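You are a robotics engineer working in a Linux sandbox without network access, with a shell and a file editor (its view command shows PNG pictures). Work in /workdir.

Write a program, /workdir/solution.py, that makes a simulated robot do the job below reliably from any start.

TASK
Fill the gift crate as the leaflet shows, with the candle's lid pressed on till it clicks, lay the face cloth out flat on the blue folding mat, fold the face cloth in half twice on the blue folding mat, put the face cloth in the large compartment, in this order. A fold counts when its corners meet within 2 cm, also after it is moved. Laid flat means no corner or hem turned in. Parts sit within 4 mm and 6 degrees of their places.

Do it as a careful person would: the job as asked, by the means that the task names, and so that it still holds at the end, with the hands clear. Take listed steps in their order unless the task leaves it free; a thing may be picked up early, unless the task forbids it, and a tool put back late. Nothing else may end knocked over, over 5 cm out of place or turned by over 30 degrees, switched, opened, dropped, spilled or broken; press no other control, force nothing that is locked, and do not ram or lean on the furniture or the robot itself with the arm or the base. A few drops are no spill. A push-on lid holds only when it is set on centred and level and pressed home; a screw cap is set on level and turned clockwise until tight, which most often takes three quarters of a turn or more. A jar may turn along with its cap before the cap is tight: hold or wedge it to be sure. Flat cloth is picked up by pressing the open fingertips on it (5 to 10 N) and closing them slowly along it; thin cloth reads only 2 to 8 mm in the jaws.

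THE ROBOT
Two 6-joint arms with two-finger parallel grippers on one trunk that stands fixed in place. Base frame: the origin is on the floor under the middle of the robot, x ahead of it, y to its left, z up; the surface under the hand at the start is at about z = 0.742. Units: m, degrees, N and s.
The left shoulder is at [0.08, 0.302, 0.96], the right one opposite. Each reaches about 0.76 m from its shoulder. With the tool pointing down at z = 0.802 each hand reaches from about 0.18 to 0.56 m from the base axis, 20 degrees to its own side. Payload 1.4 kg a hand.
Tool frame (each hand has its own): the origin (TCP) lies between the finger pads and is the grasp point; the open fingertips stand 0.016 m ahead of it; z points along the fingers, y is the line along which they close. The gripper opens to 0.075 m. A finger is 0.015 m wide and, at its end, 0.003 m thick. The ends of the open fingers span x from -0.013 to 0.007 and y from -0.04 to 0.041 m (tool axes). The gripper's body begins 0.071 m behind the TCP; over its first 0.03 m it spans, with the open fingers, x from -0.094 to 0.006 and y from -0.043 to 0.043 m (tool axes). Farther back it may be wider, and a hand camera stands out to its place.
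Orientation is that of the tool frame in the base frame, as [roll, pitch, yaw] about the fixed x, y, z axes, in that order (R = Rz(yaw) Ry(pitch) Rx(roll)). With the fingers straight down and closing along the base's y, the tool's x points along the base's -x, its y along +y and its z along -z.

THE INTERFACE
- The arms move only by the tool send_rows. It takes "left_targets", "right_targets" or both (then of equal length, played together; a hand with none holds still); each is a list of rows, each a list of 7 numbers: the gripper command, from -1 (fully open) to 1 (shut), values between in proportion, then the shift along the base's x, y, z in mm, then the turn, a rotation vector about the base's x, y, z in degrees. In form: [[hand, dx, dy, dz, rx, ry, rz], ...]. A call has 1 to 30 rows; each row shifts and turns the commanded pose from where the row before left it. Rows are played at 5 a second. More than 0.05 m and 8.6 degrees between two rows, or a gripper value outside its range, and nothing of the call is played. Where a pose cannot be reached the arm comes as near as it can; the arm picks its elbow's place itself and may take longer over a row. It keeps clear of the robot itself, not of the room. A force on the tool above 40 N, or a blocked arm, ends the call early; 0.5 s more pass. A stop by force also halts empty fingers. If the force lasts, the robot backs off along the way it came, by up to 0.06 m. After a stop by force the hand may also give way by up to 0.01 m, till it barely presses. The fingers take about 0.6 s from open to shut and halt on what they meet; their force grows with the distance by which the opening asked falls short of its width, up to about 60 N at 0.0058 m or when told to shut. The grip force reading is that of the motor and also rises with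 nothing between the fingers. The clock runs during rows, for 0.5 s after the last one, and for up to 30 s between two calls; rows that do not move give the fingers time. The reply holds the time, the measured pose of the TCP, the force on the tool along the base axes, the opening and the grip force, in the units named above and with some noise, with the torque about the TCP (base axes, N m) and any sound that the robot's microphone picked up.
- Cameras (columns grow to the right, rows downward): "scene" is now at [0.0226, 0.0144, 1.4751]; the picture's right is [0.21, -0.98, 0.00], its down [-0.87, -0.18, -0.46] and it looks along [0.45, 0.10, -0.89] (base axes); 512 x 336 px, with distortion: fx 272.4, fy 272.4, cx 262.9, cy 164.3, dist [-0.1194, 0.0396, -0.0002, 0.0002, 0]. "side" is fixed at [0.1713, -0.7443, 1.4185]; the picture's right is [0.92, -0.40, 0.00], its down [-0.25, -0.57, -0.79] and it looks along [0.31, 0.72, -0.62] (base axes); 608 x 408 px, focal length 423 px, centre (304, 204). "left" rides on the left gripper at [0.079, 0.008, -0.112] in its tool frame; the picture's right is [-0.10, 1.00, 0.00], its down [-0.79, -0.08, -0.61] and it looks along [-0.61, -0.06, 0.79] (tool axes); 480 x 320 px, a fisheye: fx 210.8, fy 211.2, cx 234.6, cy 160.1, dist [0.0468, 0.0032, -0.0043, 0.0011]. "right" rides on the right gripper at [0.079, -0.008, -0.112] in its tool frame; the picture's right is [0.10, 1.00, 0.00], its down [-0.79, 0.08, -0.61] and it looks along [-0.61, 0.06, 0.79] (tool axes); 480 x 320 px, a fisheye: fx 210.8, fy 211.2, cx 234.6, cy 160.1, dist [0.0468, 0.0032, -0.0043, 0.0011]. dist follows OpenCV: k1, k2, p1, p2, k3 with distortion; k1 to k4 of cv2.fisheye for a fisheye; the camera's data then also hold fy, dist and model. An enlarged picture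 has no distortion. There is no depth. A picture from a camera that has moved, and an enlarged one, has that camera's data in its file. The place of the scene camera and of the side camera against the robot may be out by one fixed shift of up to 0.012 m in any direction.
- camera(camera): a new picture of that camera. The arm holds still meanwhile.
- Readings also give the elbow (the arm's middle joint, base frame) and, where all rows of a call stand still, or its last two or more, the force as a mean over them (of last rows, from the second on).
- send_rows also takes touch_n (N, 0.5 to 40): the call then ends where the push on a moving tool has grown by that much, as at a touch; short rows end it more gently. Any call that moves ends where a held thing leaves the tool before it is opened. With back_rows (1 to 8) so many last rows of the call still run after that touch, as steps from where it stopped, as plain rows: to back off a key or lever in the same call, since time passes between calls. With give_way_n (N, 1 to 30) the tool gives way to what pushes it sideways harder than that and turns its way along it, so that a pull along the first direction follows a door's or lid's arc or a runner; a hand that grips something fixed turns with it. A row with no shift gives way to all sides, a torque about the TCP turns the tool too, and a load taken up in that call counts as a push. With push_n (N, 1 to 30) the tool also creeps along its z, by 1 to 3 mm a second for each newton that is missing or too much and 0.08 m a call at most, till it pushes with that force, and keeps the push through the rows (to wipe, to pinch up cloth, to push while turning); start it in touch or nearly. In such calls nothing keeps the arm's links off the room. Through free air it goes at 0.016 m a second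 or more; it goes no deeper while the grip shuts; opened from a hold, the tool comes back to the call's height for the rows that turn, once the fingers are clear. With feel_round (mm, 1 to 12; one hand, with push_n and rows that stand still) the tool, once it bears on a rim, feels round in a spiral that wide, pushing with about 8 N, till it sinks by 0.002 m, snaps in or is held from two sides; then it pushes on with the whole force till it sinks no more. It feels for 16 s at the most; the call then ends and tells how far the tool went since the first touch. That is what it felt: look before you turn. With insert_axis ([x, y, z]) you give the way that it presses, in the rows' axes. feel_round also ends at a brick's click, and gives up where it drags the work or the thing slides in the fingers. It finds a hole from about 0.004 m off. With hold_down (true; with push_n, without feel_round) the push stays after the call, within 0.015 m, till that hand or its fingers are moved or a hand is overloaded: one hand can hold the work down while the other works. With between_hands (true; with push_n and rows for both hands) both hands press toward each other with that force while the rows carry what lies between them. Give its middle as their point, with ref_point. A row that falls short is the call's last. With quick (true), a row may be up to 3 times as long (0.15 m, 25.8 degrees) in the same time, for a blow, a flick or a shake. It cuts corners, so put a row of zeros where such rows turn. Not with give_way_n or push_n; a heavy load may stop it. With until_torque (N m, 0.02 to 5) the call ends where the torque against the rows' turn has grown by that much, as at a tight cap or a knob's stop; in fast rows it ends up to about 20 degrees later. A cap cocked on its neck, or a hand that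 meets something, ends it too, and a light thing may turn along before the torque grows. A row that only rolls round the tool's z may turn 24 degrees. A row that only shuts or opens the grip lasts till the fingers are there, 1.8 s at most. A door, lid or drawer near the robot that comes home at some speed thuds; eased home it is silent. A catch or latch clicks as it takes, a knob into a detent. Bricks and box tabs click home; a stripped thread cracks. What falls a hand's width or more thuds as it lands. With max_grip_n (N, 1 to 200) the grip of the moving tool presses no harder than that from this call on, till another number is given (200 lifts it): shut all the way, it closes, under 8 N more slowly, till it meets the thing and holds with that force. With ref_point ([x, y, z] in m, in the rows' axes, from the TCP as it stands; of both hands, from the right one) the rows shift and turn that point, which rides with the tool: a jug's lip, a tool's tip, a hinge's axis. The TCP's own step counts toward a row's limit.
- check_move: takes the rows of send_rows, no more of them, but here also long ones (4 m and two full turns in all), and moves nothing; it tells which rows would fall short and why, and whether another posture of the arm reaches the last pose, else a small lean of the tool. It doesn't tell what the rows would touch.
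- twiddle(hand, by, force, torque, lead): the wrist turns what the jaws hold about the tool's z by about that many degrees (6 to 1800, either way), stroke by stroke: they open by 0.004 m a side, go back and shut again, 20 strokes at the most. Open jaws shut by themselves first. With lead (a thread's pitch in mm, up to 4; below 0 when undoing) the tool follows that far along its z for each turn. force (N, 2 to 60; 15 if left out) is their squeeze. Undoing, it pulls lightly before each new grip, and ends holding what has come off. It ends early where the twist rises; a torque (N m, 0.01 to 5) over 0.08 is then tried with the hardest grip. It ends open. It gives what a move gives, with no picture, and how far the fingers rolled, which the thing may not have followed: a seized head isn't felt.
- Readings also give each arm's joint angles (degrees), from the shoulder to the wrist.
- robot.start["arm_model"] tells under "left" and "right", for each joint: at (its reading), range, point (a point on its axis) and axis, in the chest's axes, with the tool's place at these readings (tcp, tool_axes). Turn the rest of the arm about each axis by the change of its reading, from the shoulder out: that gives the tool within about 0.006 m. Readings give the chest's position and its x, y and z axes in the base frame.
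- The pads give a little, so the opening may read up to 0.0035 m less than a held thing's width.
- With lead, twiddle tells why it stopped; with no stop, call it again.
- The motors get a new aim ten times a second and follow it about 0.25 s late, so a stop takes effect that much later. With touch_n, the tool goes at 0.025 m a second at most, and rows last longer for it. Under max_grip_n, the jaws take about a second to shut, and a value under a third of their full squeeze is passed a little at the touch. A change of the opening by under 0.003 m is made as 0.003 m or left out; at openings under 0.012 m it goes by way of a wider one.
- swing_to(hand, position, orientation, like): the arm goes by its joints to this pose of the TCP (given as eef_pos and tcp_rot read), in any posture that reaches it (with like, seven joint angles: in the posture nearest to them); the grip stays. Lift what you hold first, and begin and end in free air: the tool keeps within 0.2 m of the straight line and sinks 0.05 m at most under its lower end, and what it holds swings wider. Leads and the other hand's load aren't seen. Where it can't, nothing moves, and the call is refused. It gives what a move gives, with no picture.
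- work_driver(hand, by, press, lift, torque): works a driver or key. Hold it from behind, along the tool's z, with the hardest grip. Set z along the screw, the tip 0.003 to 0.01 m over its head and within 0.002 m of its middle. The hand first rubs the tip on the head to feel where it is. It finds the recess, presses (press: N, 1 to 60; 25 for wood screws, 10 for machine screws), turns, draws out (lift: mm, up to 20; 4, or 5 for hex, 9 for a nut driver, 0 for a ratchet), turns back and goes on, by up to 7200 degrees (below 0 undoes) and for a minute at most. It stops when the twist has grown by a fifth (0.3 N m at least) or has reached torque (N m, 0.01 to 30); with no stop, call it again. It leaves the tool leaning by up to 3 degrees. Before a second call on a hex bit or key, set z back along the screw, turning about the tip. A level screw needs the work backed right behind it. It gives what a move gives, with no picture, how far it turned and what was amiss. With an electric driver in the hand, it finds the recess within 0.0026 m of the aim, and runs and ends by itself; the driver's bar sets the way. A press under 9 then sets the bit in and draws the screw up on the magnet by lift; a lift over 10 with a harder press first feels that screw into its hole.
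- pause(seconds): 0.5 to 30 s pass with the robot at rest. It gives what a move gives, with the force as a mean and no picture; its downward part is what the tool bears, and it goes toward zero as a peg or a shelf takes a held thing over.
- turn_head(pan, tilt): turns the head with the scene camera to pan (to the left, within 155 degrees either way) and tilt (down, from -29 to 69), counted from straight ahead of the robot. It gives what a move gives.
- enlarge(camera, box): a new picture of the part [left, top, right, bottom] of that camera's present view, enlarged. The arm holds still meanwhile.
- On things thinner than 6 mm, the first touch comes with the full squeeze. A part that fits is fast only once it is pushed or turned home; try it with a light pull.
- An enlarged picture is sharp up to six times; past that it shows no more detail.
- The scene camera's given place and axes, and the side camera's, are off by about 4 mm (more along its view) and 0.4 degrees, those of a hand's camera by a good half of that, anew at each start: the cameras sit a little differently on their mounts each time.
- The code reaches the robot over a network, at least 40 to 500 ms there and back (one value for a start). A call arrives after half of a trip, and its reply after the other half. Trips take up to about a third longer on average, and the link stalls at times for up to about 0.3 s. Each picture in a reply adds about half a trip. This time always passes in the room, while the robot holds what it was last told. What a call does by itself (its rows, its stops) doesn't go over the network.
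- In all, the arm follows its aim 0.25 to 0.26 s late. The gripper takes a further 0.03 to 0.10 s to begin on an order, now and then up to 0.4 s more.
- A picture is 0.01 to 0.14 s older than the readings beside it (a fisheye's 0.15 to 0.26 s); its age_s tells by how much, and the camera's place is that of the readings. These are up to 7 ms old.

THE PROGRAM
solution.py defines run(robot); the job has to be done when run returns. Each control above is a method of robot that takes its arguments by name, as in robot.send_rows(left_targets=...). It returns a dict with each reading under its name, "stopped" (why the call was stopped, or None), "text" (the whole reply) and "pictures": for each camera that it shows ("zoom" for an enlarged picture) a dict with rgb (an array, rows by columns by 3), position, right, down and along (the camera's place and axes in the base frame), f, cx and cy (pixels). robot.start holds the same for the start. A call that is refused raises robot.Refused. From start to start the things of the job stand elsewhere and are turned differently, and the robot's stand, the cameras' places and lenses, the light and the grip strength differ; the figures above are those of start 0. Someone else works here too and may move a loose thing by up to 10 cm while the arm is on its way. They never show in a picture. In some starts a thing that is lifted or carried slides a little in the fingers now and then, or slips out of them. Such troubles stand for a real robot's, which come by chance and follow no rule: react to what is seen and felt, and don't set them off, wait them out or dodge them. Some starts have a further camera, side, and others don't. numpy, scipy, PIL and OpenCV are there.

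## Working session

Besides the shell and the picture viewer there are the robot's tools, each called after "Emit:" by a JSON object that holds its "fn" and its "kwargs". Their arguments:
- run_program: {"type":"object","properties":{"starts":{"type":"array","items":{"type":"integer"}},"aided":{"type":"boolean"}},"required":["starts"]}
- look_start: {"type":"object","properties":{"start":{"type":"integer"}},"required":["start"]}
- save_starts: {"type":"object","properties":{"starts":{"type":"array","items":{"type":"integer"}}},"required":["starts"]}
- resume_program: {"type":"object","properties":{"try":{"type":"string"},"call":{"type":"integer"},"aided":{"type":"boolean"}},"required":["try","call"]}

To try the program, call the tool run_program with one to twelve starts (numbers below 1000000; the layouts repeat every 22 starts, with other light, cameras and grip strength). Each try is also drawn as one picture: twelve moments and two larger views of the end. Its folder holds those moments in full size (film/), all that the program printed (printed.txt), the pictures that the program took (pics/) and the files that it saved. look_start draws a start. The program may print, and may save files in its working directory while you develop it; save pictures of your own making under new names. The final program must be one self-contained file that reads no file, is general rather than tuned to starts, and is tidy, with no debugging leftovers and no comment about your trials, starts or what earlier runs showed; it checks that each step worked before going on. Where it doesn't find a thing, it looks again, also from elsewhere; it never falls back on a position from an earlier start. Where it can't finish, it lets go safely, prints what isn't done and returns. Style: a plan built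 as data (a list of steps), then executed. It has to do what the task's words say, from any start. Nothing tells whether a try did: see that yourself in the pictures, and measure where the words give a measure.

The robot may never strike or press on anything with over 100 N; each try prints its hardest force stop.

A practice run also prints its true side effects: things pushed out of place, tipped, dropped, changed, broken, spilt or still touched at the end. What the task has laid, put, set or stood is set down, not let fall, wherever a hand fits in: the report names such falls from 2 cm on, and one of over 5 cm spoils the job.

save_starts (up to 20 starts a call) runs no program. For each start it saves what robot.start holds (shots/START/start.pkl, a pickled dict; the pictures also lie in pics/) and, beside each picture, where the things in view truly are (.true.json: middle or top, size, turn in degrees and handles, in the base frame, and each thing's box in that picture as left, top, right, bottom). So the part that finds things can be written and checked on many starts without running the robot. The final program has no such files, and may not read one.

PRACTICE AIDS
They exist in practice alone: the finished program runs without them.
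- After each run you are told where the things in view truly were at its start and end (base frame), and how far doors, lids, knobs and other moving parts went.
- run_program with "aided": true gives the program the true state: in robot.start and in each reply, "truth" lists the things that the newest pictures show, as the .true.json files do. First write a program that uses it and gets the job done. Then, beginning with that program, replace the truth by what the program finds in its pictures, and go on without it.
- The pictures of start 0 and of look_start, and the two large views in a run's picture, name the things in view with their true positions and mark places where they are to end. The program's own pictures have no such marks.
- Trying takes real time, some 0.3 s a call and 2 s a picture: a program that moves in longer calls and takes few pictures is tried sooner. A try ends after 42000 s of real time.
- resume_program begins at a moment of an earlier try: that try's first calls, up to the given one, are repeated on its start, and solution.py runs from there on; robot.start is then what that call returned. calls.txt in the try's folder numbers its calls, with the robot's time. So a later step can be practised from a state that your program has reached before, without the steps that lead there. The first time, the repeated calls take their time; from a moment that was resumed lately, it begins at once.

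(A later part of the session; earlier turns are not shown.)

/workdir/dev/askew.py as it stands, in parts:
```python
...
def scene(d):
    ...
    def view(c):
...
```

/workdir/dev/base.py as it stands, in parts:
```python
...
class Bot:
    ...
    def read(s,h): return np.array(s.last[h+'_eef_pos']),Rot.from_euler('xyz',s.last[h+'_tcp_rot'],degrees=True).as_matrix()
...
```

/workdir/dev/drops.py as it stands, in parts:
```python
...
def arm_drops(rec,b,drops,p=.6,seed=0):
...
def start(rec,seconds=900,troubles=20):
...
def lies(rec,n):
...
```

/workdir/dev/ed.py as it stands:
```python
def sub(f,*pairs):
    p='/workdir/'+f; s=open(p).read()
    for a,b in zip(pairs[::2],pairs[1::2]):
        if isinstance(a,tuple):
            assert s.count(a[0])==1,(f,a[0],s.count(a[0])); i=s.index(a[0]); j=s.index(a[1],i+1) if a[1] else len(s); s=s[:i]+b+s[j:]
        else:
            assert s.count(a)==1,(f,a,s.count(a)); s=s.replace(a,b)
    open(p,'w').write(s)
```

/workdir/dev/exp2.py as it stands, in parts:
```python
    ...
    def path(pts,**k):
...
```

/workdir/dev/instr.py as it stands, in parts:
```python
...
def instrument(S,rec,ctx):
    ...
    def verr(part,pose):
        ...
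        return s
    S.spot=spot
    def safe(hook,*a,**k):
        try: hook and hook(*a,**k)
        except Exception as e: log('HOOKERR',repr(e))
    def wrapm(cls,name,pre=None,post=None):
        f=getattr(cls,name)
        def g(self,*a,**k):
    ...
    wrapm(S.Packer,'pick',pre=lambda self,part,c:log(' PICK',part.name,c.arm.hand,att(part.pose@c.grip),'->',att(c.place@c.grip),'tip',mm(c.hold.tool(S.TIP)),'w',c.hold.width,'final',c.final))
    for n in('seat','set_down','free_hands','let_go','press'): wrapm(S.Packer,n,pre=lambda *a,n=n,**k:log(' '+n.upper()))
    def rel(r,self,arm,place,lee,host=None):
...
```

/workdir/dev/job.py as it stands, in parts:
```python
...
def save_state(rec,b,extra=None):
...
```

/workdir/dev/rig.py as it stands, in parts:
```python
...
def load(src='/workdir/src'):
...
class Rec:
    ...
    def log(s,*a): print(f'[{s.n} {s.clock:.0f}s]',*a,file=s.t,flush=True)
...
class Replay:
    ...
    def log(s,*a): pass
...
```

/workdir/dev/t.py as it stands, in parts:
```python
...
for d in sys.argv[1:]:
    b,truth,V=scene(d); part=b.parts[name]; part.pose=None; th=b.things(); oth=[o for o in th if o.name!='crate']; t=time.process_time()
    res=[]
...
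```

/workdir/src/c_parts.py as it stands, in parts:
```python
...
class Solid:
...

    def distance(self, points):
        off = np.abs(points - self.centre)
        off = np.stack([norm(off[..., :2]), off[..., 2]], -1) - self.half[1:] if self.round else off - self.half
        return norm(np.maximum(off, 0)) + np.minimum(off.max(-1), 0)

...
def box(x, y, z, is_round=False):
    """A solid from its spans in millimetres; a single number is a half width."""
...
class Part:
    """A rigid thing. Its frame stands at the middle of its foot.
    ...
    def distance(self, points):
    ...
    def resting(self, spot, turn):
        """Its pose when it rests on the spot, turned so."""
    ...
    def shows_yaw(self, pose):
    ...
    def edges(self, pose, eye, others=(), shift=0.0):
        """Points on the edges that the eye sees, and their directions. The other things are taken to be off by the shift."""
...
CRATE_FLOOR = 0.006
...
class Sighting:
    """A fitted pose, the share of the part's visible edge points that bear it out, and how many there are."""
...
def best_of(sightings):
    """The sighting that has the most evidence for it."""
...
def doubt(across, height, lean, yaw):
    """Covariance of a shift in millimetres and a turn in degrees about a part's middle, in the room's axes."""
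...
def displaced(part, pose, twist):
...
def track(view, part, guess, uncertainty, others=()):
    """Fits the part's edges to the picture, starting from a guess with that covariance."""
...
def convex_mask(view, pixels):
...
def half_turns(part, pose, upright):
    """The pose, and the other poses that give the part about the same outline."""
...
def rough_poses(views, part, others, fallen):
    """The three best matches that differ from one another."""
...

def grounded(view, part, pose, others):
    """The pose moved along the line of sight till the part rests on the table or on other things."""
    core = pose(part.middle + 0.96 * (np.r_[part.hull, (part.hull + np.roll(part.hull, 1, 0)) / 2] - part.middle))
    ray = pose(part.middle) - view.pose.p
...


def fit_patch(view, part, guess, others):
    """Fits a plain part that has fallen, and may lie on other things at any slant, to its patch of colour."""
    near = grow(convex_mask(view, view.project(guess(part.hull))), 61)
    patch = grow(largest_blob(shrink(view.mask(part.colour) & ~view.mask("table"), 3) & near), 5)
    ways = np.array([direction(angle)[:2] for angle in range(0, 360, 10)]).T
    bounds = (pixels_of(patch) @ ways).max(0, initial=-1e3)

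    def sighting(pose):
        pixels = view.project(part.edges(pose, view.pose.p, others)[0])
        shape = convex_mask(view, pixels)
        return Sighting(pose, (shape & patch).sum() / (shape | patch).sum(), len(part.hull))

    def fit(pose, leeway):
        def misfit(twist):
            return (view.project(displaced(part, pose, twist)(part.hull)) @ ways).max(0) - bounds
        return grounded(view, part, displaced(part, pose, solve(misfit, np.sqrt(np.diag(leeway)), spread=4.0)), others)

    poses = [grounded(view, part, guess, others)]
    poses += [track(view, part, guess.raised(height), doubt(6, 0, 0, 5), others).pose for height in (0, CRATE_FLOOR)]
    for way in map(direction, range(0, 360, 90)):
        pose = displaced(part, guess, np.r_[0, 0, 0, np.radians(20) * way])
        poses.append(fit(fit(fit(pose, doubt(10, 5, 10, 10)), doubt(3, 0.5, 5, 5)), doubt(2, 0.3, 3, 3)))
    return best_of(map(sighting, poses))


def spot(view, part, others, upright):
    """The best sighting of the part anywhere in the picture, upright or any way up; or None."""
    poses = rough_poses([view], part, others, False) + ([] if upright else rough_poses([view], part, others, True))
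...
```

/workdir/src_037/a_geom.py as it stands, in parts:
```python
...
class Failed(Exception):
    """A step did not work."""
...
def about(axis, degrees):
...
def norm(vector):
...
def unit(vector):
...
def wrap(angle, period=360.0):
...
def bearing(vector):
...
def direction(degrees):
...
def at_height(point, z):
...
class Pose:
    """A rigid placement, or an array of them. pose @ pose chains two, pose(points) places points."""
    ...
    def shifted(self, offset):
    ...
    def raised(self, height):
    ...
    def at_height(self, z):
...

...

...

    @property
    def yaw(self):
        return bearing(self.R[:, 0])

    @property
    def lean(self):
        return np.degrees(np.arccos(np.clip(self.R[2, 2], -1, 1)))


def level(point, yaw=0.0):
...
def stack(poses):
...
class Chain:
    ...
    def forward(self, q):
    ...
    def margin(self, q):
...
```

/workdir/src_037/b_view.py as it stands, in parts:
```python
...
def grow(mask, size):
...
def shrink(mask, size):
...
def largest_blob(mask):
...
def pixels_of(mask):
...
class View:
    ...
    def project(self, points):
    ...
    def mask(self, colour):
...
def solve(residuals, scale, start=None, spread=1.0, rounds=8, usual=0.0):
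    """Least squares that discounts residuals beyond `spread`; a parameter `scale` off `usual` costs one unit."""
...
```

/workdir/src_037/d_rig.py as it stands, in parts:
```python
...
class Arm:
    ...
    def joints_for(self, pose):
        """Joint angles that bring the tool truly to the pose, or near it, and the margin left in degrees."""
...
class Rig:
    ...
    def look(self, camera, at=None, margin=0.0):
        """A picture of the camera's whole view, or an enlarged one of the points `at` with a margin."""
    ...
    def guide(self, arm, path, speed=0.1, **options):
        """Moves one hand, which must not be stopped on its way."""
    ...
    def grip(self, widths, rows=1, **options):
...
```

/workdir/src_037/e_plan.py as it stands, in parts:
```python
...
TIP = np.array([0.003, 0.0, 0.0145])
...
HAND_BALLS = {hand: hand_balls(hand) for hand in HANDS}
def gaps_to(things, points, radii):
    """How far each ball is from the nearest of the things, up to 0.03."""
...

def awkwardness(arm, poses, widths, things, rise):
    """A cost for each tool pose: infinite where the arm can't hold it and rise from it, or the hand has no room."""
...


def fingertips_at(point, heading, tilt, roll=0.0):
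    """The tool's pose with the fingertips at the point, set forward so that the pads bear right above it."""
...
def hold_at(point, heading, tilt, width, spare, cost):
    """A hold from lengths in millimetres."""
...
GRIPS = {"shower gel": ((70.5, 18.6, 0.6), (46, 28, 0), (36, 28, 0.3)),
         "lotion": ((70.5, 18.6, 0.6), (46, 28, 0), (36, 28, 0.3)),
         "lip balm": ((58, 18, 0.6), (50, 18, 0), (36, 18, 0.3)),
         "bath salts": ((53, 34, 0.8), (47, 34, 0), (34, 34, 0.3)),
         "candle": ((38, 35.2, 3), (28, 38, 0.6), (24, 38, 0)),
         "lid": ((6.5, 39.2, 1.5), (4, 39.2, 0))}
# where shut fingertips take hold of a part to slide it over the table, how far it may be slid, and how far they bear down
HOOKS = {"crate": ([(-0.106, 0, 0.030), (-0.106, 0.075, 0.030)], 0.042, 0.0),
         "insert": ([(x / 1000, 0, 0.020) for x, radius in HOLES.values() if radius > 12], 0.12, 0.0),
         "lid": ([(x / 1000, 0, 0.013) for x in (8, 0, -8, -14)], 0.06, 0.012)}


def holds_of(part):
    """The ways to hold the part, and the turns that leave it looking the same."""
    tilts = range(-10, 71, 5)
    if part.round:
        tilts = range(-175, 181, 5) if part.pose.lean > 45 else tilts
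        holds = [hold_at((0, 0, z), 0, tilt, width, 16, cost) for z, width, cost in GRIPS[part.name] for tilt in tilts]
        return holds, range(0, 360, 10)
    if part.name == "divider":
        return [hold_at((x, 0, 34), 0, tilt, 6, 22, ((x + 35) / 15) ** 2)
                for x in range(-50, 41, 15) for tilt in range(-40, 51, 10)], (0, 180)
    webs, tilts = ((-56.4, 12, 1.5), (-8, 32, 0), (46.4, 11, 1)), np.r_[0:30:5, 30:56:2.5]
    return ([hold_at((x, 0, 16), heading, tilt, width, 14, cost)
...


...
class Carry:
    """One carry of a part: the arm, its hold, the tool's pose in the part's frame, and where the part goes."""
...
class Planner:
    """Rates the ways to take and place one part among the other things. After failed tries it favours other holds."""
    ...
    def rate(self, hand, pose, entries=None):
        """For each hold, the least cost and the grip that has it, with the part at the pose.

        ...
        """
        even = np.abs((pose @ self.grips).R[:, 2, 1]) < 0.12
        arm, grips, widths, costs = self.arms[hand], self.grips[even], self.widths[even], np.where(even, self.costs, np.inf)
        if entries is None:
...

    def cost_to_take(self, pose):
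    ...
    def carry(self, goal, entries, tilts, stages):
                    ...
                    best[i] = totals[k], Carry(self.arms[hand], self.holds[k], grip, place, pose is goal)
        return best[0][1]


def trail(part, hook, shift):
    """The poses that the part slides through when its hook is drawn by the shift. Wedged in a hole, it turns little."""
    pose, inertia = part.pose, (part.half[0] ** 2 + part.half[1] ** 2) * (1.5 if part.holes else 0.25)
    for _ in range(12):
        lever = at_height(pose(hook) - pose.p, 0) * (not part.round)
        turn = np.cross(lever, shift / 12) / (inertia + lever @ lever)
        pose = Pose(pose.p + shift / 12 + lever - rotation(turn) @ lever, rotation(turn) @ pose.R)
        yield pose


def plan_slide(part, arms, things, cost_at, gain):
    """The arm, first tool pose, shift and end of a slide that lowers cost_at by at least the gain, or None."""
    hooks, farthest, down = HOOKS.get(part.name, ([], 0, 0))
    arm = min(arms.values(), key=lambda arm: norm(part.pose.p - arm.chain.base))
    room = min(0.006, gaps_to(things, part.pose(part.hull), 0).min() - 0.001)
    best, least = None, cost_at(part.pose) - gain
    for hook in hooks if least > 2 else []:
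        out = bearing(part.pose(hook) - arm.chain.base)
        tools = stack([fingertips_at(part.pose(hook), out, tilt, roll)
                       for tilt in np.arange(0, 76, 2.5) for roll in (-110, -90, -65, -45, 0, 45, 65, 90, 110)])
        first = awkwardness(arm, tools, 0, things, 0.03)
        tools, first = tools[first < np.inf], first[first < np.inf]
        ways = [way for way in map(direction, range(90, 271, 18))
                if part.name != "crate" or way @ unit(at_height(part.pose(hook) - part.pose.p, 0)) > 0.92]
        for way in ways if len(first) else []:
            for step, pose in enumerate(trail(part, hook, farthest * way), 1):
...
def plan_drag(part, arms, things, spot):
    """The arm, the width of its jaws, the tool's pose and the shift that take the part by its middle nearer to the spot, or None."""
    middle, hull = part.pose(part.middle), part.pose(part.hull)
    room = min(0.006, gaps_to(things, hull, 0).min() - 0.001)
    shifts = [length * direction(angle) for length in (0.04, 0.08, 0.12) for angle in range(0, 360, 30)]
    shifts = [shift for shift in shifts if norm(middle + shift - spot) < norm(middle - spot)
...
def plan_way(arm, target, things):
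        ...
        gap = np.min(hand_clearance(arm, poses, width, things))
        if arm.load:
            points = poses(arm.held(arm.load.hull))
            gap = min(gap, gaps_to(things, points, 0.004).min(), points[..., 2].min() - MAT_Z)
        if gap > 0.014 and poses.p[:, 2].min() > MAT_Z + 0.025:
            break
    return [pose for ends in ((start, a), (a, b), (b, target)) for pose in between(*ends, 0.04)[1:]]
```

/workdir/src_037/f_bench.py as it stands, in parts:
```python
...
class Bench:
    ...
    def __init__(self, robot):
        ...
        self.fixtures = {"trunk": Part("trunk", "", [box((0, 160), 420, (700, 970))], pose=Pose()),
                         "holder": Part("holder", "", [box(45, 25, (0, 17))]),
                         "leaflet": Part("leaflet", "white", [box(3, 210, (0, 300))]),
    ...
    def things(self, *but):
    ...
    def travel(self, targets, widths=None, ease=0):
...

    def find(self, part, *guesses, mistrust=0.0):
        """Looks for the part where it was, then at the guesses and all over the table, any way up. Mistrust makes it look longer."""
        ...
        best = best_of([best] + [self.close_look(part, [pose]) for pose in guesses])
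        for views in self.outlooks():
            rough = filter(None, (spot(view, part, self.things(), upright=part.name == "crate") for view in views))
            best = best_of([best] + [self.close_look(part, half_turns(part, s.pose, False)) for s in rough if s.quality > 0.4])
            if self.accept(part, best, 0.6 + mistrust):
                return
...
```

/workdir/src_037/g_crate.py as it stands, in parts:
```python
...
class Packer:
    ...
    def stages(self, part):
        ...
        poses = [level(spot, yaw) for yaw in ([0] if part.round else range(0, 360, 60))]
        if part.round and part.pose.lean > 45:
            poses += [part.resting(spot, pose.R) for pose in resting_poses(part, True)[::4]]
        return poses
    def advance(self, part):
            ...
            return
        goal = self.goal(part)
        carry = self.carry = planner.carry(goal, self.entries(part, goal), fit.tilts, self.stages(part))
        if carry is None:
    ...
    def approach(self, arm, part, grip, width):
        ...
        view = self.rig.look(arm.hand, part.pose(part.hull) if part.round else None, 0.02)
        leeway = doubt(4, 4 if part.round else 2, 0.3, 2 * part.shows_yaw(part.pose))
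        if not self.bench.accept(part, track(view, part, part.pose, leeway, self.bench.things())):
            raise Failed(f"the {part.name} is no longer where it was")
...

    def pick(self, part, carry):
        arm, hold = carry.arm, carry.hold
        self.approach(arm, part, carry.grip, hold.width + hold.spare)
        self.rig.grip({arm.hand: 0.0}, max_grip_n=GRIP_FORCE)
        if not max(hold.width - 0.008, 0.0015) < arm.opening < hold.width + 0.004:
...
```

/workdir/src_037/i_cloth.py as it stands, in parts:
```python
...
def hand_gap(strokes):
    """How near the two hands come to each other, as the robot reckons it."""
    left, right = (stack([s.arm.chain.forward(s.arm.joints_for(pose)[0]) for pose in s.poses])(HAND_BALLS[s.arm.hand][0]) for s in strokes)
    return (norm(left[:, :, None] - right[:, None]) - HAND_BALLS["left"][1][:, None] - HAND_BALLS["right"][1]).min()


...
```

```bash
cd /workdir; python3 - <<'E'
s=open('src/c_parts.py').read()
i=s.index('def fit_patch'); j=s.index('def spot(')
s=s[:i]+'''def fit_patch(view, part, guess, others):
    """Fits a plain part, which may have fallen on other things at any slant, to its patch of colour and to its edges."""
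    near = grow(convex_mask(view, view.project(guess(part.hull))), 61)
    pixels = pixels_of(grow(largest_blob(shrink(view.mask(part.colour) & ~view.mask("table"), 3) & near), 5))
    ways = np.array([direction(angle)[:2] for angle in range(0, 360, 10)]).T
    patch, bounds = convex_mask(view, pixels), (pixels @ ways).max(0, initial=-1e3)

    def outlined(pose, leeway):
        def misfit(twist):
            return (view.project(displaced(part, pose, twist)(part.hull)) @ ways).max(0) - bounds
        return grounded(view, part, displaced(part, pose, solve(misfit, np.sqrt(np.diag(leeway)), spread=4.0)), others)

    def tracked(pose, leeway):
        sighting = track(view, part, pose, leeway, others)
        shape = convex_mask(view, view.project(part.edges(sighting.pose, view.pose.p, others)[0]))
        overlap = (shape & patch).sum() / ((shape | patch).sum() + 1)
        return Sighting(sighting.pose, 0.55 + 0.3 * sighting.quality - 2 * (0.96 - overlap), len(part.hull))

    flat = outlined(guess, doubt(10, 0, 0, 10))
    sightings = [tracked(pose, doubt(5, 1, 0, 4)) for pose in (guess, flat)]
    for way in map(direction, range(0, 360, 60)):
        pose = outlined(displaced(part, guess, np.r_[0, 0, 0, np.radians(25) * way]), doubt(10, 5, 10, 10))
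        sightings.append(tracked(outlined(pose, doubt(3, 0.5, 5, 5)), doubt(2, 1, 3, 2)))
    return best_of(sightings)


'''+s[j:]
open('src/c_parts.py','w').write(s)
E
cd dev; python3 t.py 037_{484..495}
```

```text
037_484 0 score 0.70 q 0.600 n 140 err [0. 0. 1.] z [0. 2.] lean 14/13 cpu 2.9
037_484 1 score 0.54 q 0.430 n 140 err [ 5. -2.  1.] z [1. 1.] lean 58/13 cpu 6.5
037_485 0 score 0.53 q 0.476 n 140 err [-12.   2.  26.] z [ 4. 49.] lean 28/90 cpu 3.2
037_485 1 score 0.86 q 0.768 n 140 err [  3. -15.  -6.] z [-6. -6.] lean 90/90 cpu 7.0
037_486 0 score 0.79 q 0.614 n 140 err [-18.  12.  25.] z [-3. 54.] lean 4/90 cpu 2.5
037_486 1 score 0.77 q 0.704 n 140 err [0. 1. 3.] z [-1.  6.] lean 83/90 cpu 5.9
037_487 0 score 0.54 q 0.769 n 140 err [ 1. -0. -2.] z [-1. -2.] lean 75/75 cpu 2.6
037_487 1 score 0.89 q 0.772 n 140 err [ 2. -0. -2.] z [-2. -3.] lean 75/75 cpu 5.7
037_488 0 score 0.85 q 0.830 n 140 err [ 1.  0. -0.] z [-1.  1.] lean 14/13 cpu 3.0
037_488 1 score 0.62 q 0.830 n 140 err [ 1.  0. -0.] z [-1.  1.] lean 14/13 cpu 6.7
037_489 0 score 0.46 q 0.662 n 140 err [-4.  3.  6.] z [9. 3.] lean 88/94 cpu 3.6
037_489 1 score 0.84 q 0.741 n 140 err [-0. -1. -0.] z [ 2. -2.] lean 92/94 cpu 7.9
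037_490 0 score 0.85 q 0.501 n 140 err [-17.   6.  31.] z [ 6. 56.] lean 2/90 cpu 2.7
037_490 1 score 0.58 q 0.669 n 140 err [ 1.  0. -0.] z [-0. -0.] lean 90/90 cpu 5.6
037_491 0 score 0.58 q 0.435 n 140 err [-14.   7.  32.] z [-4. 67.] lean 15/90 cpu 2.9
037_491 1 score 0.45 q 0.685 n 140 err [-0.  0. -0.] z [-0. -0.] lean 90/90 cpu 6.6
037_492 0 score 0.61 q 0.631 n 140 err [0. 1. 2.] z [-7. 10.] lean 22/96 cpu 2.9
037_492 1 score 0.89 q 0.712 n 140 err [-1.  1.  4.] z [6. 2.] lean 89/96 cpu 6.6
037_493 0 score 0.57 q 0.683 n 140 err [-33.  24.  43.] z [-2. 88.] lean 30/90 cpu 2.9
037_493 1 score 0.84 q 0.849 n 140 err [ 2. -0. -2.] z [-2. -1.] lean 90/90 cpu 6.4
037_494 0 score 0.54 q -1.370 n 140 err [-277.  613.   -4.] z [-1. -6.] lean 0/101 cpu 2.8
037_494 1 score 0.81 q 0.729 n 140 err [ 2. -2. -2.] z [ 1. -4.] lean 78/101 cpu 6.5
037_495 0 score 0.65 q 0.626 n 140 err [-3.  5. 11.] z [ 6. 14.] lean 67/112 cpu 3.5
037_495 1 score 0.88 q 0.847 n 140 err [-0.  1.  2.] z [2. 1.] lean 69/112 cpu 7.3
```

```bash
cd /workdir; python3 - <<'E'
import sys; sys.path.insert(0,'dev')
from ed import sub
sub('src/c_parts.py',
'''def grounded(view, part, pose, others):
    """The pose moved along the line of sight till the part rests on the table or on other things."""
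    core = pose(part.middle + 0.96 * (''','''def grounded(view, part, pose, others, share):
    """The pose moved along the line of sight till that middle share of the part rests on the table or on other things."""
    core = pose(part.middle + share * (''',
'''        return grounded(view, part, displaced(part, pose, solve(misfit, np.sqrt(np.diag(leeway)), spread=4.0)), others)

    def tracked(pose, leeway):
''','''        return displaced(part, pose, solve(misfit, np.sqrt(np.diag(leeway)), spread=4.0))

    def tracked(pose, leeway, credit):
''',
'''0.55 + 0.3 * sighting.quality - 2 * (0.96 - overlap)''','''credit + 0.3 * sighting.quality - 2 * (1 - overlap)''',
'''    flat = outlined(guess, doubt(10, 0, 0, 10))
    sightings = [tracked(pose, doubt(5, 1, 0, 4)) for pose in (guess, flat)]
    for way in map(direction, range(0, 360, 60)):
        pose = outlined(displaced(part, guess, np.r_[0, 0, 0, np.radians(25) * way]), doubt(10, 5, 10, 10))
        sightings.append(tracked(outlined(pose, doubt(3, 0.5, 5, 5)), doubt(2, 1, 3, 2)))
''','''    sightings = [tracked(grounded(view, part, pose, others, 0.7), doubt(5, 1, 0, 4), 0.7)
                 for pose in (guess, outlined(guess, doubt(10, 0, 0, 10)))]
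    for way in map(direction, range(0, 360, 60)):
        pose = displaced(part, guess, np.r_[0, 0, 0, np.radians(25) * way])
        for leeway in (doubt(10, 5, 10, 10), doubt(3, 0.5, 5, 5)):
            pose = grounded(view, part, outlined(pose, leeway), others, 0.96)
        sightings.append(tracked(pose, doubt(2, 1, 3, 2), 0.63))
''')
sub('src/f_bench.py','Part("holder", "", [box(45, 25, (0, 17))])','Part("holder", "", [box(45, 25, (0, 17))], holes=[box(50, 7, (5, 30))])',
'''        for views in self.outlooks():
            rough = filter(None, (spot(view, part, self.things(), upright=part.name == "crate") for view in views))
            best = best_of([best] + [self.close_look(part, half_turns(part, s.pose, False)) for s in rough if s.quality > 0.4])
''','''        for views in self.outlooks():
            best = best_of([best] + self.search(part, views))
''',
'''    def find(self, part,''','''    def search(self, part, views):
        """Close sightings of whatever may be the part in these pictures."""
        others = self.things(part)
        if part.name == "divider" and self.fixtures["holder"].pose:
            blinds = self.things(part, self.parts["crate"])
            rough = [pose for fallen in (False, True) for pose in rough_poses(views, part, blinds, fallen)[:1]]
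            return [fit_patch(self.rig.look("scene", pose(part.hull), 0.06), part, pose, others) for pose in rough]
        rough = filter(None, (spot(view, part, others, upright=part.name == "crate") for view in views))
        return [self.close_look(part, half_turns(part, sighting.pose, False)) for sighting in rough if sighting.quality > 0.4]

    def find(self, part,''')
E
cd dev; sed -i 's/part.pose=None; th=b.things()/part.pose=None; b.fixtures["holder"].holes=[box(50,7,(5,30))]; th=b.things()/' t.py; python3 t.py 037_{484..495}
```

```text
037_484 0 score 0.70 q 0.600 n 140 err [0. 0. 1.] z [0. 2.] lean 14/13 cpu 3.4
037_484 1 score 0.54 q 0.430 n 140 err [ 5. -2.  1.] z [1. 1.] lean 58/13 cpu 7.1
037_485 0 score 0.53 q 0.476 n 140 err [-12.   2.  26.] z [ 4. 49.] lean 28/90 cpu 3.1
037_485 1 score 0.86 q 0.868 n 140 err [  2. -13.  -3.] z [-3. -3.] lean 90/90 cpu 6.8
037_486 0 score 0.79 q 0.674 n 140 err [-15.  11.  22.] z [-1. 45.] lean 0/90 cpu 2.5
037_486 1 score 0.77 q 0.773 n 140 err [ 0.  0. -1.] z [-1. -1.] lean 90/90 cpu 6.0
037_487 0 score 0.54 q 0.769 n 140 err [ 1. -0. -2.] z [-1. -2.] lean 75/75 cpu 2.8
037_487 1 score 0.89 q 0.772 n 140 err [ 2. -0. -2.] z [-2. -3.] lean 75/75 cpu 6.1
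037_488 0 score 0.85 q 0.830 n 140 err [ 1.  0. -0.] z [-1.  1.] lean 14/13 cpu 3.2
037_488 1 score 0.62 q 0.830 n 140 err [ 1.  0. -0.] z [-1.  1.] lean 14/13 cpu 7.2
037_489 0 score 0.46 q 0.662 n 140 err [-4.  3.  6.] z [9. 3.] lean 88/94 cpu 3.9
037_489 1 score 0.84 q 0.741 n 140 err [-0. -1. -0.] z [ 2. -2.] lean 92/94 cpu 8.5
037_490 0 score 0.85 q 0.501 n 140 err [-17.   6.  31.] z [ 6. 56.] lean 2/90 cpu 3.0
037_490 1 score 0.58 q 0.741 n 140 err [-3.  4.  7.] z [7. 7.] lean 90/90 cpu 6.5
037_491 0 score 0.58 q 0.435 n 140 err [-14.   7.  32.] z [-4. 67.] lean 15/90 cpu 3.4
037_491 1 score 0.45 q 0.383 n 140 err [-25.  18.  45.] z [13. 77.] lean 121/90 cpu 7.5
037_492 0 score 0.61 q 0.631 n 140 err [0. 1. 2.] z [-7. 10.] lean 22/96 cpu 3.3
037_492 1 score 0.89 q 0.712 n 140 err [-1.  1.  4.] z [6. 2.] lean 89/96 cpu 6.9
037_493 0 score 0.57 q 0.683 n 140 err [-33.  24.  43.] z [-2. 88.] lean 30/90 cpu 3.0
037_493 1 score 0.84 q 0.849 n 140 err [ 2. -0. -2.] z [-2. -1.] lean 90/90 cpu 6.6
037_494 0 score 0.54 q -1.300 n 140 err [-275.  614.   -9.] z [ -6. -11.] lean 0/101 cpu 2.9
037_494 1 score 0.81 q 0.729 n 140 err [ 2. -2. -2.] z [ 1. -4.] lean 78/101 cpu 6.6
037_495 0 score 0.65 q 0.626 n 140 err [-3.  5. 11.] z [ 6. 14.] lean 67/112 cpu 3.4
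037_495 1 score 0.88 q 0.847 n 140 err [-0.  1.  2.] z [2. 1.] lean 69/112 cpu 7.1
```

```bash
cd /workdir; python3 - <<'E'
import sys; sys.path.insert(0,'dev')
from ed import sub
sub('src/c_parts.py',
'''def grounded(view, part, pose, others, share):
    """The pose moved along the line of sight till that middle share of the part rests on the table or on other things."""
    core = pose(part.middle + share * (''','''def grounded(view, part, pose, others):
    """The pose moved along the line of sight till the part rests on the table or on other things."""
    core = pose(part.middle + 0.96 * (''',
'''    sightings = [tracked(grounded(view, part, pose, others, 0.7), doubt(5, 1, 0, 4), 0.7)
                 for pose in (guess, outlined(guess, doubt(10, 0, 0, 10)))]
''','''    flat = guess.raised(CRATE_FLOOR * any(other.distance(guess(part.middle)) < 0 for other in others))
    sightings = [tracked(pose, doubt(6, 1, 0, 5), 0.7) for pose in (flat, outlined(flat, doubt(10, 0, 0, 10)))]
''','others, 0.96)','others)')
E
cd dev; python3 t.py 037_{485,486,490,491,495}
```

```text
037_485 0 score 0.53 q 0.476 n 140 err [-12.   2.  26.] z [ 4. 49.] lean 28/90 cpu 3.4
037_485 1 score 0.86 q 0.812 n 140 err [  0. -12.  -0.] z [-0. -0.] lean 90/90 cpu 7.5
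037_486 0 score 0.79 q 0.659 n 140 err [-18.  14.  27.] z [ 4. 50.] lean 0/90 cpu 2.6
037_486 1 score 0.77 q 0.773 n 140 err [ 0.  0. -1.] z [-1. -1.] lean 90/90 cpu 6.0
037_490 0 score 0.85 q 0.501 n 140 err [-17.   6.  31.] z [ 6. 56.] lean 2/90 cpu 2.8
037_490 1 score 0.58 q 0.739 n 140 err [ 1.  0. -0.] z [-0. -0.] lean 90/90 cpu 6.1
037_491 0 score 0.58 q 0.435 n 140 err [-14.   7.  32.] z [-4. 67.] lean 15/90 cpu 3.1
037_491 1 score 0.45 q 0.753 n 140 err [-0.  0. -0.] z [-0. -0.] lean 90/90 cpu 7.5
037_495 0 score 0.65 q 0.626 n 140 err [-3.  5. 11.] z [ 6. 14.] lean 67/112 cpu 3.8
037_495 1 score 0.88 q 0.847 n 140 err [-0.  1.  2.] z [2. 1.] lean 69/112 cpu 8.0
```

```bash
cd /workdir; python3 - <<'E'
import sys; sys.path.insert(0,'dev')
from ed import sub
sub('src/e_plan.py',
'''HOOKS = {"crate": ([(-0.106, 0, 0.030), (-0.106, 0.075, 0.030)], 0.042, 0.0),
''','''HOOKS = {"crate": ([(-0.106, 0, 0.030), (-0.106, 0.075, 0.030)], 0.042, 0.0),
         "divider": ([(-0.106, 0, 0.026), (0.106, 0, 0.026)], 0.12, 0.004),
''',
'''def holds_of(part):
    """The ways to hold the part, and the turns that leave it looking the same."""
    tilts = range(-10, 71, 5)
    if part.round:
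        tilts = range(-175, 181, 5) if part.pose.lean > 45 else tilts
        holds = [hold_at((0, 0, z), 0, tilt, width, 16, cost) for z, width, cost in GRIPS[part.name] for tilt in tilts]
        return holds, range(0, 360, 10)
    if part.name == "divider":
        return [hold_at((x, 0, 34), 0, tilt, 6, 22, ((x + 35) / 15) ** 2)
                for x in range(-50, 41, 15) for tilt in range(-40, 51, 10)], (0, 180)
''','''# the divider is held by its faces while it stands, and by its edges while it lies
FACE_HOLDS = [hold_at((x, 0, 34), 0, tilt, 6, 22, ((x + 35) / 15) ** 2) for x in range(-50, 41, 15) for tilt in range(-40, 51, 10)]
EDGE_HOLDS = [hold_at((x, 0, z), heading, tilt, 52, spare, ((abs(x) - 55) / 20) ** 2 + 0.2 * z + (20 - spare) / 4)
              for x in (-80, -65, -50, -35, 35, 50, 65, 80) for z in (-5, 2) for heading in (0, 180)
              for tilt in range(-10, 61, 10) for spare in (12, 20)]


def holds_of(part):
    """The ways to hold the part, and the turns that leave it looking the same."""
    tilts = range(-10, 71, 5)
    if part.round:
        tilts = range(-175, 181, 5) if part.fallen else tilts
        holds = [hold_at((0, 0, z), 0, tilt, width, 16, cost) for z, width, cost in GRIPS[part.name] for tilt in tilts]
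        return holds, range(0, 360, 10)
    if part.name == "divider" and part.fallen:
        side = np.sign(part.pose.R[2, 1])
        underside = Pose(part.middle - side * part.half[1] * EY, about(EX, -90 * side))
        holds = [replace(hold, tool=underside @ hold.tool) for hold in EDGE_HOLDS]
        return [hold for hold in holds if (part.pose @ hold.tool)(TIP)[2] > TABLE_Z - 0.001], (0,)
    if part.name == "divider":
        return FACE_HOLDS, (0, 180)
''',
'''        even = np.abs((pose @ self.grips).R[:, 2, 1]) < 0.12
''','''        even = np.abs((pose @ self.grips).R[:, 2, 1]) < (0.12 if self.part.round else 0.7)
''',
'''        return best[0][1]


def trail''','''        return best[0][1]

    def hand_over(self):
        """The carry that takes the lying divider up by its edges, and the one with which the other hand takes it over; or None."""
        part, holds = self.part, [hold for hold in FACE_HOLDS if hold.cost < 1.5]
        grips = stack([level((0, 0, 0), turn) @ hold.tool for hold in holds for turn in (0, 180)])
        places = stack([Pose((x, 0, 0.88), about(UP, yaw) @ about(EX, roll * np.sign(part.pose.R[2, 1])))
                        for x in (0.36, 0.42) for yaw in range(0, 360, 20) for roll in (20, 45, 70)])
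        best, least = None, np.inf
        for giver, taker in (self.arms.values(), reversed(self.arms.values())):
            taking, edge_grips = self.rate(giver.hand, part.pose)
            receiving = np.array([awkwardness(taker, places @ grip, 0.04, [], 0.04) + holds[j // 2].cost for j, grip in enumerate(grips)])
            for i in np.argsort(taking)[:20]:
                gaps = hand_gaps({giver.hand: stack([edge_grips[i]]), taker.hand: grips})
                costs = (taking[i] + awkwardness(giver, places @ edge_grips[i], FULL_OPENING, [], 0.04) + receiving
                         + np.where(gaps > 0.055, 0, np.inf)[:, None])
                j, k = np.unravel_index(costs.argmin(), costs.shape)
                if costs[j, k] < least:
                    least, best = costs[j, k], (Carry(giver, self.holds[i], edge_grips[i], places[k], False),
                                                Carry(taker, holds[j // 2], grips[j], Pose(), False))
        return best


def trail''',
'''def awkwardness(''','''def hand_gaps(poses):
    """For each pair of tool poses, given by hand, how near the two hands come to each other."""
    left, right = (poses[hand](HAND_BALLS[hand][0]) for hand in HANDS)
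    return (norm(left[:, :, None] - right[:, None]) - HAND_BALLS["left"][1][:, None] - HAND_BALLS["right"][1]).min((1, 2))


def awkwardness(''',
'at_height(pose(hook) - pose.p, 0) * (not part.round)','at_height(pose(hook) - pose(part.middle), 0) * (not part.round)',
'''        ways = [way for way in map(direction, range(90, 271, 18))
                if part.name != "crate" or way @ unit(at_height(part.pose(hook) - part.pose.p, 0)) > 0.92]
''','''        outward = unit(at_height(part.pose(hook) - part.pose(part.middle), 0))
        ways = [-outward] if part.name == "divider" else [way for way in map(direction, range(90, 271, 18))
                                                          if part.name != "crate" or way @ outward > 0.92]
''')
sub('src/i_cloth.py','''    left, right = (stack([s.arm.chain.forward(s.arm.joints_for(pose)[0]) for pose in s.poses])(HAND_BALLS[s.arm.hand][0]) for s in strokes)
    return (norm(left[:, :, None] - right[:, None]) - HAND_BALLS["left"][1][:, None] - HAND_BALLS["right"][1]).min()
''','''    return hand_gaps({s.arm.hand: stack([s.arm.chain.forward(s.arm.joints_for(pose)[0]) for pose in s.poses]) for s in strokes}).min()
''')
sub('src/c_parts.py','''    def distance(self, points):
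        local = self.pose.local(points)
''','''    @property
    def fallen(self):
        return self.pose.lean > 45

    def distance(self, points):
        local = self.pose.local(points)
''')
sub('src/g_crate.py','''        if part.round and part.pose.lean > 45:
''','''        if part.round and part.fallen:
''',
'''        goal = self.goal(part)
        carry = self.carry = planner''','''        if part.name == "divider" and part.fallen:
            self.stand_up(part, planner.hand_over())
            return
        goal = self.goal(part)
        carry = self.carry = planner''',
'''        leeway = doubt(4, 4 if part.round else 2, 0.3, 2 * part.shows_yaw(part.pose))
''','''        askew = np.abs(part.pose.R[2]).max() < 0.998
        leeway = doubt(4, 4 if part.round else 2, 3 if askew else 0.3, 2 * part.shows_yaw(part.pose))
''',
'''    def pick(self, part, carry):
        arm, hold = carry.arm, carry.hold
        self.approach(arm, part, carry.grip, hold.width + hold.spare)
        self.rig.grip''','''    def stand_up(self, part, carries):
        """Takes the lying divider by its edges, passes it to the other hand in the air, and stands it on the mat."""
        if carries is None:
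            raise Failed(f"there is no way to take the {part.name} as it lies")
        bench, (giving, taking) = self.bench, carries
        giver, taker = giving.arm, taking.arm
        self.carry = replace(giving, place=Pose(R=about(EX, 90 * np.sign(part.pose.R[2, 1]))))
        self.pick(part, replace(giving, grip=giving.grip.shifted(-0.003 * part.pose.R[2])))
        bench.hover(giver, giving.place @ giver.held.inv())
        self.measure_load(giver, self.rig.look(giver.hand), 3, slack=3)
        self.rig.guide(giver, giving.place @ giver.held.inv(), ease=2)
        part.pose = giver.pose @ giver.held
        tool = part.pose @ taking.grip
        bench.travel({giver.hand: giver.aim, taker.hand: tool.shifted(-0.06 * tool.R[:, 2])}, {taker.hand: 0.045})
        self.rig.guide(taker, tool, ease=3)
        self.seize(part, taking)
        self.carry, giver.load = taking, None
        self.rig.grip({giver.hand: FULL_OPENING})
        self.rig.guide(giver, giver.aim.shifted(-0.05 * giver.aim.R[:, 2]))
        bench.travel({taker.hand: taker.aim})
        self.put_aside(taker)
        bench.find(part)

    def pick(self, part, carry):
        self.approach(carry.arm, part, carry.grip, carry.hold.width + carry.hold.spare)
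        self.seize(part, carry)

    def seize(self, part, carry):
        arm, hold = carry.arm, carry.hold
        self.rig.grip''',
'''            if arm.load:
                spot = self.stages(arm.load)[0].p
                places = stack([arm.load.resting(spot, about(UP, yaw) @ self.carry.place.R) for yaw in range(0, 360, 10)])
                costs = awkwardness(arm, places @ arm.held.inv(), arm.opening + 0.016, self.bench.things(arm.load), 0.02)
                self.set_down(arm, places[costs.argmin()])
''','''            if arm.load:
                self.put_aside(arm)

    def put_aside(self, arm):
        """Sets the load down on the free spot of the mat, the same way up as it was to be carried."""
        spot = self.stages(arm.load)[0].p
        places = stack([arm.load.resting(spot, about(UP, yaw) @ self.carry.place.R) for yaw in range(0, 360, 10)])
        costs = awkwardness(arm, places @ arm.held.inv(), arm.opening + 0.016, self.bench.things(arm.load), 0.02)
        self.set_down(arm, places[costs.argmin()])
''')
E
cd dev; cp t.py fitp.py; cat > t.py <<'E'
from askew import *
for d in sys.argv[1:]:
    b,truth,V=scene(d); part=b.parts['divider']; part.pose=None; b.fixtures["holder"].holes=[box(50,7,(5,30))]; th=b.things()
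    oth=[o for o in th if o.name!='crate']
    f='/tmp/pose_%s.pkl'%d
    if not os.path.exists(f):
        s=best_of(fit_patch(V[6],part,p,th) for fallen in (False,True) for p in rough_poses(V[:6],part,oth,fallen)[:1]); pickle.dump((s.pose.p,s.pose.R),open(f,'wb'))
    part.pose=Pose(*pickle.load(open(f,'rb'))); t=time.process_time()
    pl=Planner(part,b.arms,b.things(part)); print(d,'fallen',part.fallen,'take %.1f'%pl.cost_to_take(part.pose),end=' ')
    sl=plan_slide(part,b.arms,th,pl.cost_to_take,3)
    if sl: print('SLIDE',(sl[2]*1000).round(),'then %.1f'%pl.cost_to_take(sl[3]),end=' '); part.pose=sl[3]
    if part.fallen:
        c=pl.hand_over()
        if c:
            g,k=c; print(g.arm.hand,'tip',(g.grip(TIP)*1000).round(),'tilt',g.hold.tilt,'| H',g.place.p,'yaw %.0f lean %.0f'%(g.place.yaw,g.place.lean),'m %.0f %.0f'%(g.arm.margin(g.place@g.grip),k.arm.margin(g.place@k.grip)),'taker',(k.grip(TIP)*1000).round(),k.hold.tilt,end=' ')
        else: print('NONE',end=' ')
    print('cpu %.1f'%(time.process_time()-t))
E
python3 t.py 037_{484..495}
```

```text
037_484 fallen False take 0.5 cpu 0.0
037_485 fallen True take 2.8 right tip [-52.  -1.  26.] tilt 10 | H [0.42 0.   0.88] yaw 120 lean 20 m 29 47 taker [31. -0. 34.] 40 cpu 0.9
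037_486 fallen True take 1.6 right tip [-50.  -1.  26.] tilt 20 | H [0.42 0.   0.88] yaw 160 lean 45 m 55 46 taker [35. -0. 34.] 20 cpu 0.7
037_487 fallen True take -0.2 right tip [-50.  -8.  26.] tilt 20 | H [0.36 0.   0.88] yaw 120 lean 20 m 20 42 taker [33. -0. 34.] 30 cpu 0.8
037_488 fallen False take 0.8 cpu 0.0
037_489 fallen True take 1.1 right tip [50. -1. 26.] tilt 20 | H [0.42 0.   0.88] yaw -120 lean 70 m 33 20 taker [-37.   0.  34.] 10 cpu 0.8
037_490 fallen True take inf NONE cpu 0.9
037_491 fallen True take inf SLIDE [-120.   -0.   -0.] then 4.4 right tip [-67.  -1.  26.] tilt 10 | H [0.42 0.   0.88] yaw 120 lean 20 m 28 36 taker [33. -0. 34.] 30 cpu 1.1
037_492 fallen True take -0.0 right tip [-50.  -8.  26.] tilt 20 | H [0.42 0.   0.88] yaw 160 lean 45 m 54 47 taker [31. -0. 34.] 40 cpu 0.8
037_493 fallen True take 1.4 right tip [65. -8. 26.] tilt 20 | H [0.36 0.   0.88] yaw -120 lean 45 m 31 33 taker [-37.   0.  34.] 10 cpu 0.8
037_494 fallen True take 1.1 right tip [-52.  -1.  26.] tilt 10 | H [0.42 0.   0.88] yaw 120 lean 20 m 30 46 taker [31. -0. 34.] 40 cpu 0.7
037_495 fallen True take 6.2 right tip [-80.  -1.  26.] tilt 20 | H [0.42 0.   0.88] yaw 120 lean 20 m 27 44 taker [31. -0. 34.] 40 cpu 0.9
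```

```bash
cd /workdir/dev; cat > t2.py <<'E'
from askew import *
d='037_490'; b,truth,V=scene(d); part=b.parts['divider']; part.pose=Pose(*pickle.load(open('/tmp/pose_%s.pkl'%d,'rb'))); th=b.things(part)
pl=Planner(part,b.arms,th); print(part.pose.yaw)
for s in np.arange(-.14,.141,.02):
    p=part.pose.shifted(s*part.pose.R[:,0]); print('%.2f'%s,(p(part.middle)).round(3),{t.name:round(1000*gaps_to([t],p(part.hull),0).min(),1) for t in th if gaps_to([t],p(part.hull),0).min()<.01},'%.1f'%pl.cost_to_take(p))
E
python3 t2.py
```

```text
179.71044324787255
-0.14 [ 0.643 -0.369  0.743] {'crate': np.float64(0.8)} inf
-0.12 [ 0.623 -0.369  0.743] {'crate': np.float64(0.8)} inf
-0.10 [ 0.603 -0.369  0.743] {'crate': np.float64(0.8)} inf
-0.08 [ 0.583 -0.369  0.743] {'crate': np.float64(0.8), 'holder': np.float64(4.5)} 9.8
-0.06 [ 0.563 -0.368  0.743] {'crate': np.float64(0.8), 'holder': np.float64(-1.4)} inf
-0.04 [ 0.543 -0.368  0.743] {'crate': np.float64(0.8), 'holder': np.float64(-5.2)} inf
-0.02 [ 0.523 -0.368  0.743] {'crate': np.float64(0.7), 'holder': np.float64(-4.8)} inf
0.00 [ 0.503 -0.368  0.743] {'crate': np.float64(0.7), 'holder': np.float64(-4.5)} inf
0.02 [ 0.483 -0.368  0.743] {'crate': np.float64(0.7), 'holder': np.float64(-4.6)} inf
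0.04 [ 0.463 -0.368  0.743] {'crate': np.float64(0.7), 'holder': np.float64(-4.7)} inf
0.06 [ 0.443 -0.368  0.743] {'crate': np.float64(0.7), 'holder': np.float64(-4.8)} inf
0.08 [ 0.423 -0.368  0.743] {'crate': np.float64(0.7), 'holder': np.float64(-4.9)} inf
0.10 [ 0.403 -0.368  0.743] {'crate': np.float64(0.7), 'holder': np.float64(-5.0)} inf
0.12 [ 0.383 -0.368  0.743] {'crate': np.float64(0.7), 'holder': np.float64(-5.1)} 6.7
0.14 [ 0.363 -0.367  0.743] {'crate': np.float64(0.7), 'holder': np.float64(-5.2)} 6.0
```

```bash
cd /workdir/dev; cat >> t2.py <<'E'
arm=b.arms['right']
for hook in HOOKS['divider'][0]:
    out=bearing(part.pose(hook)-arm.chain.base); way=-unit(at_height(part.pose(hook)-part.pose(part.middle),0))
    tools = stack([fingertips_at(part.pose(hook), out, tilt, roll) for tilt in np.arange(0, 76, 2.5) for roll in (-110, -90, -65, -45, 0, 45, 65, 90, 110)])
    print(part.pose(hook),awkwardness(arm,tools,0,th,.03).min(),[awkwardness(arm,tools.shifted(way*s-.002*UP),0,th,0).min() for s in(.06,.12)], [round(1000*gaps_to(th,p(part.hull),0).min(),1) for p in trail(part,hook,.12*way)])
E
python3 t2.py | tail -2
```

```text
[ 0.6085 -0.3687  0.7429] 1.8999990080457239 [np.float64(1.628819610833397), np.float64(1.5075104124837497)] [np.float64(-5.5), np.float64(-4.6), np.float64(-5.6), np.float64(-4.7), np.float64(-5.7), np.float64(-4.8), np.float64(-5.8), np.float64(-4.9), np.float64(-5.9), np.float64(-5.0), np.float64(-5.8), np.float64(-5.1)]
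[ 0.3965 -0.3677  0.7429] 1.1205857609400451 [np.float64(2.9259477746270623), np.float64(1.5229082800111078)] [np.float64(-5.4), np.float64(-4.8), np.float64(-5.3), np.float64(-5.2), np.float64(-4.3), np.float64(-1.4), np.float64(0.8), np.float64(0.8), np.float64(0.8), np.float64(0.8), np.float64(0.8), np.float64(0.8)]
```

```bash
cd /workdir; python3 - <<'E'
import sys; sys.path.insert(0,'dev')
from ed import sub
sub('src/e_plan.py','''    room = min(0.006, gaps_to(things, part.pose(part.hull), 0).min() - 0.001)
    best, least = None, cost_at''','''    room, best, least = least_room(part, things), None, cost_at''',
'''    middle, hull = part.pose(part.middle), part.pose(part.hull)
    room = min(0.006, gaps_to(things, hull, 0).min() - 0.001)
''','''    middle, hull, room = part.pose(part.middle), part.pose(part.hull), least_room(part, things)
''',
'''def plan_slide(''','''def least_room(part, things):
    """How near the part may come to the things as it is slid: hardly nearer than it is, if they are close already."""
    gap = gaps_to(things, part.pose(part.hull), 0).min()
    return min(0.006, gap - 0.001, 1.5 * gap)


def plan_slide(''')
sub('dev/instr.py',"for n in('seat','set_down','free_hands','let_go','press')","for n in('seat','set_down','free_hands','let_go','press','stand_up','seize')",
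"    S.spot=spot\n","""    S.spot=spot
    fp=S.fit_patch
    def fit_patch(view,part,*a):
        ctx['quiet']=1; s=fp(view,part,*a); ctx['quiet']=0; log('   patch q %.2f'%s.quality,verr(part,s.pose)); return s
    S.fit_patch=fit_patch
""")
E
cat > dev/x.py <<'E'
from drops import *
@trial
def run(rec):
    b,k=start(rec,300,7); arm_drops(rec,b,{'divider':1},.5)
    rec.wrap(S.Packer,'advance',pre=lambda k,p:(lies(rec,p.name),save_state(rec,b)))
    k.pack('divider')
E
cat dev/lg.sh dev/sum.sh
```

```text
# lg.sh 014_23 from to [exclude]; of two fits of one part in one picture only the better is shown
awk -F'[][ ]' -v a=$2 -v b=$3 '$2>=a && $2<=b' /workdir/runs/${1/_/_start}/log.txt | grep -vE "${4:-NOTHING}" | sed -E 's/ +/ /g; s/\[ /[/g; s/ \]/]/g; s/([ [-])0\./\1./g; s/^\[([0-9]+) [0-9]+s\]/\1/; s/ lag \[[^]]*\]//; s/\.([] ])/\1/g; s/track //; s/moved //; s/guide //' | cut -c1-130
# sum.sh RUN [pattern]: one-screen digest of a batch
for d in /workdir/runs/$1_start*; do echo "== ${d##*start}: $(grep -E "${2:-PRINT|  ! |SLIDE|HOME|QUIT|Traceback|Error}" $d/log.txt | sed -E 's/HOME ([a-z ]+) \[.*/+\1/; s/(SLIDE [a-z]+).*/\1/; s/; the commanded pose is now the measured one//; s/send_rows//; s/ +/ /g' | cut -c1-130 | tr '\n' ' ')"; done
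```

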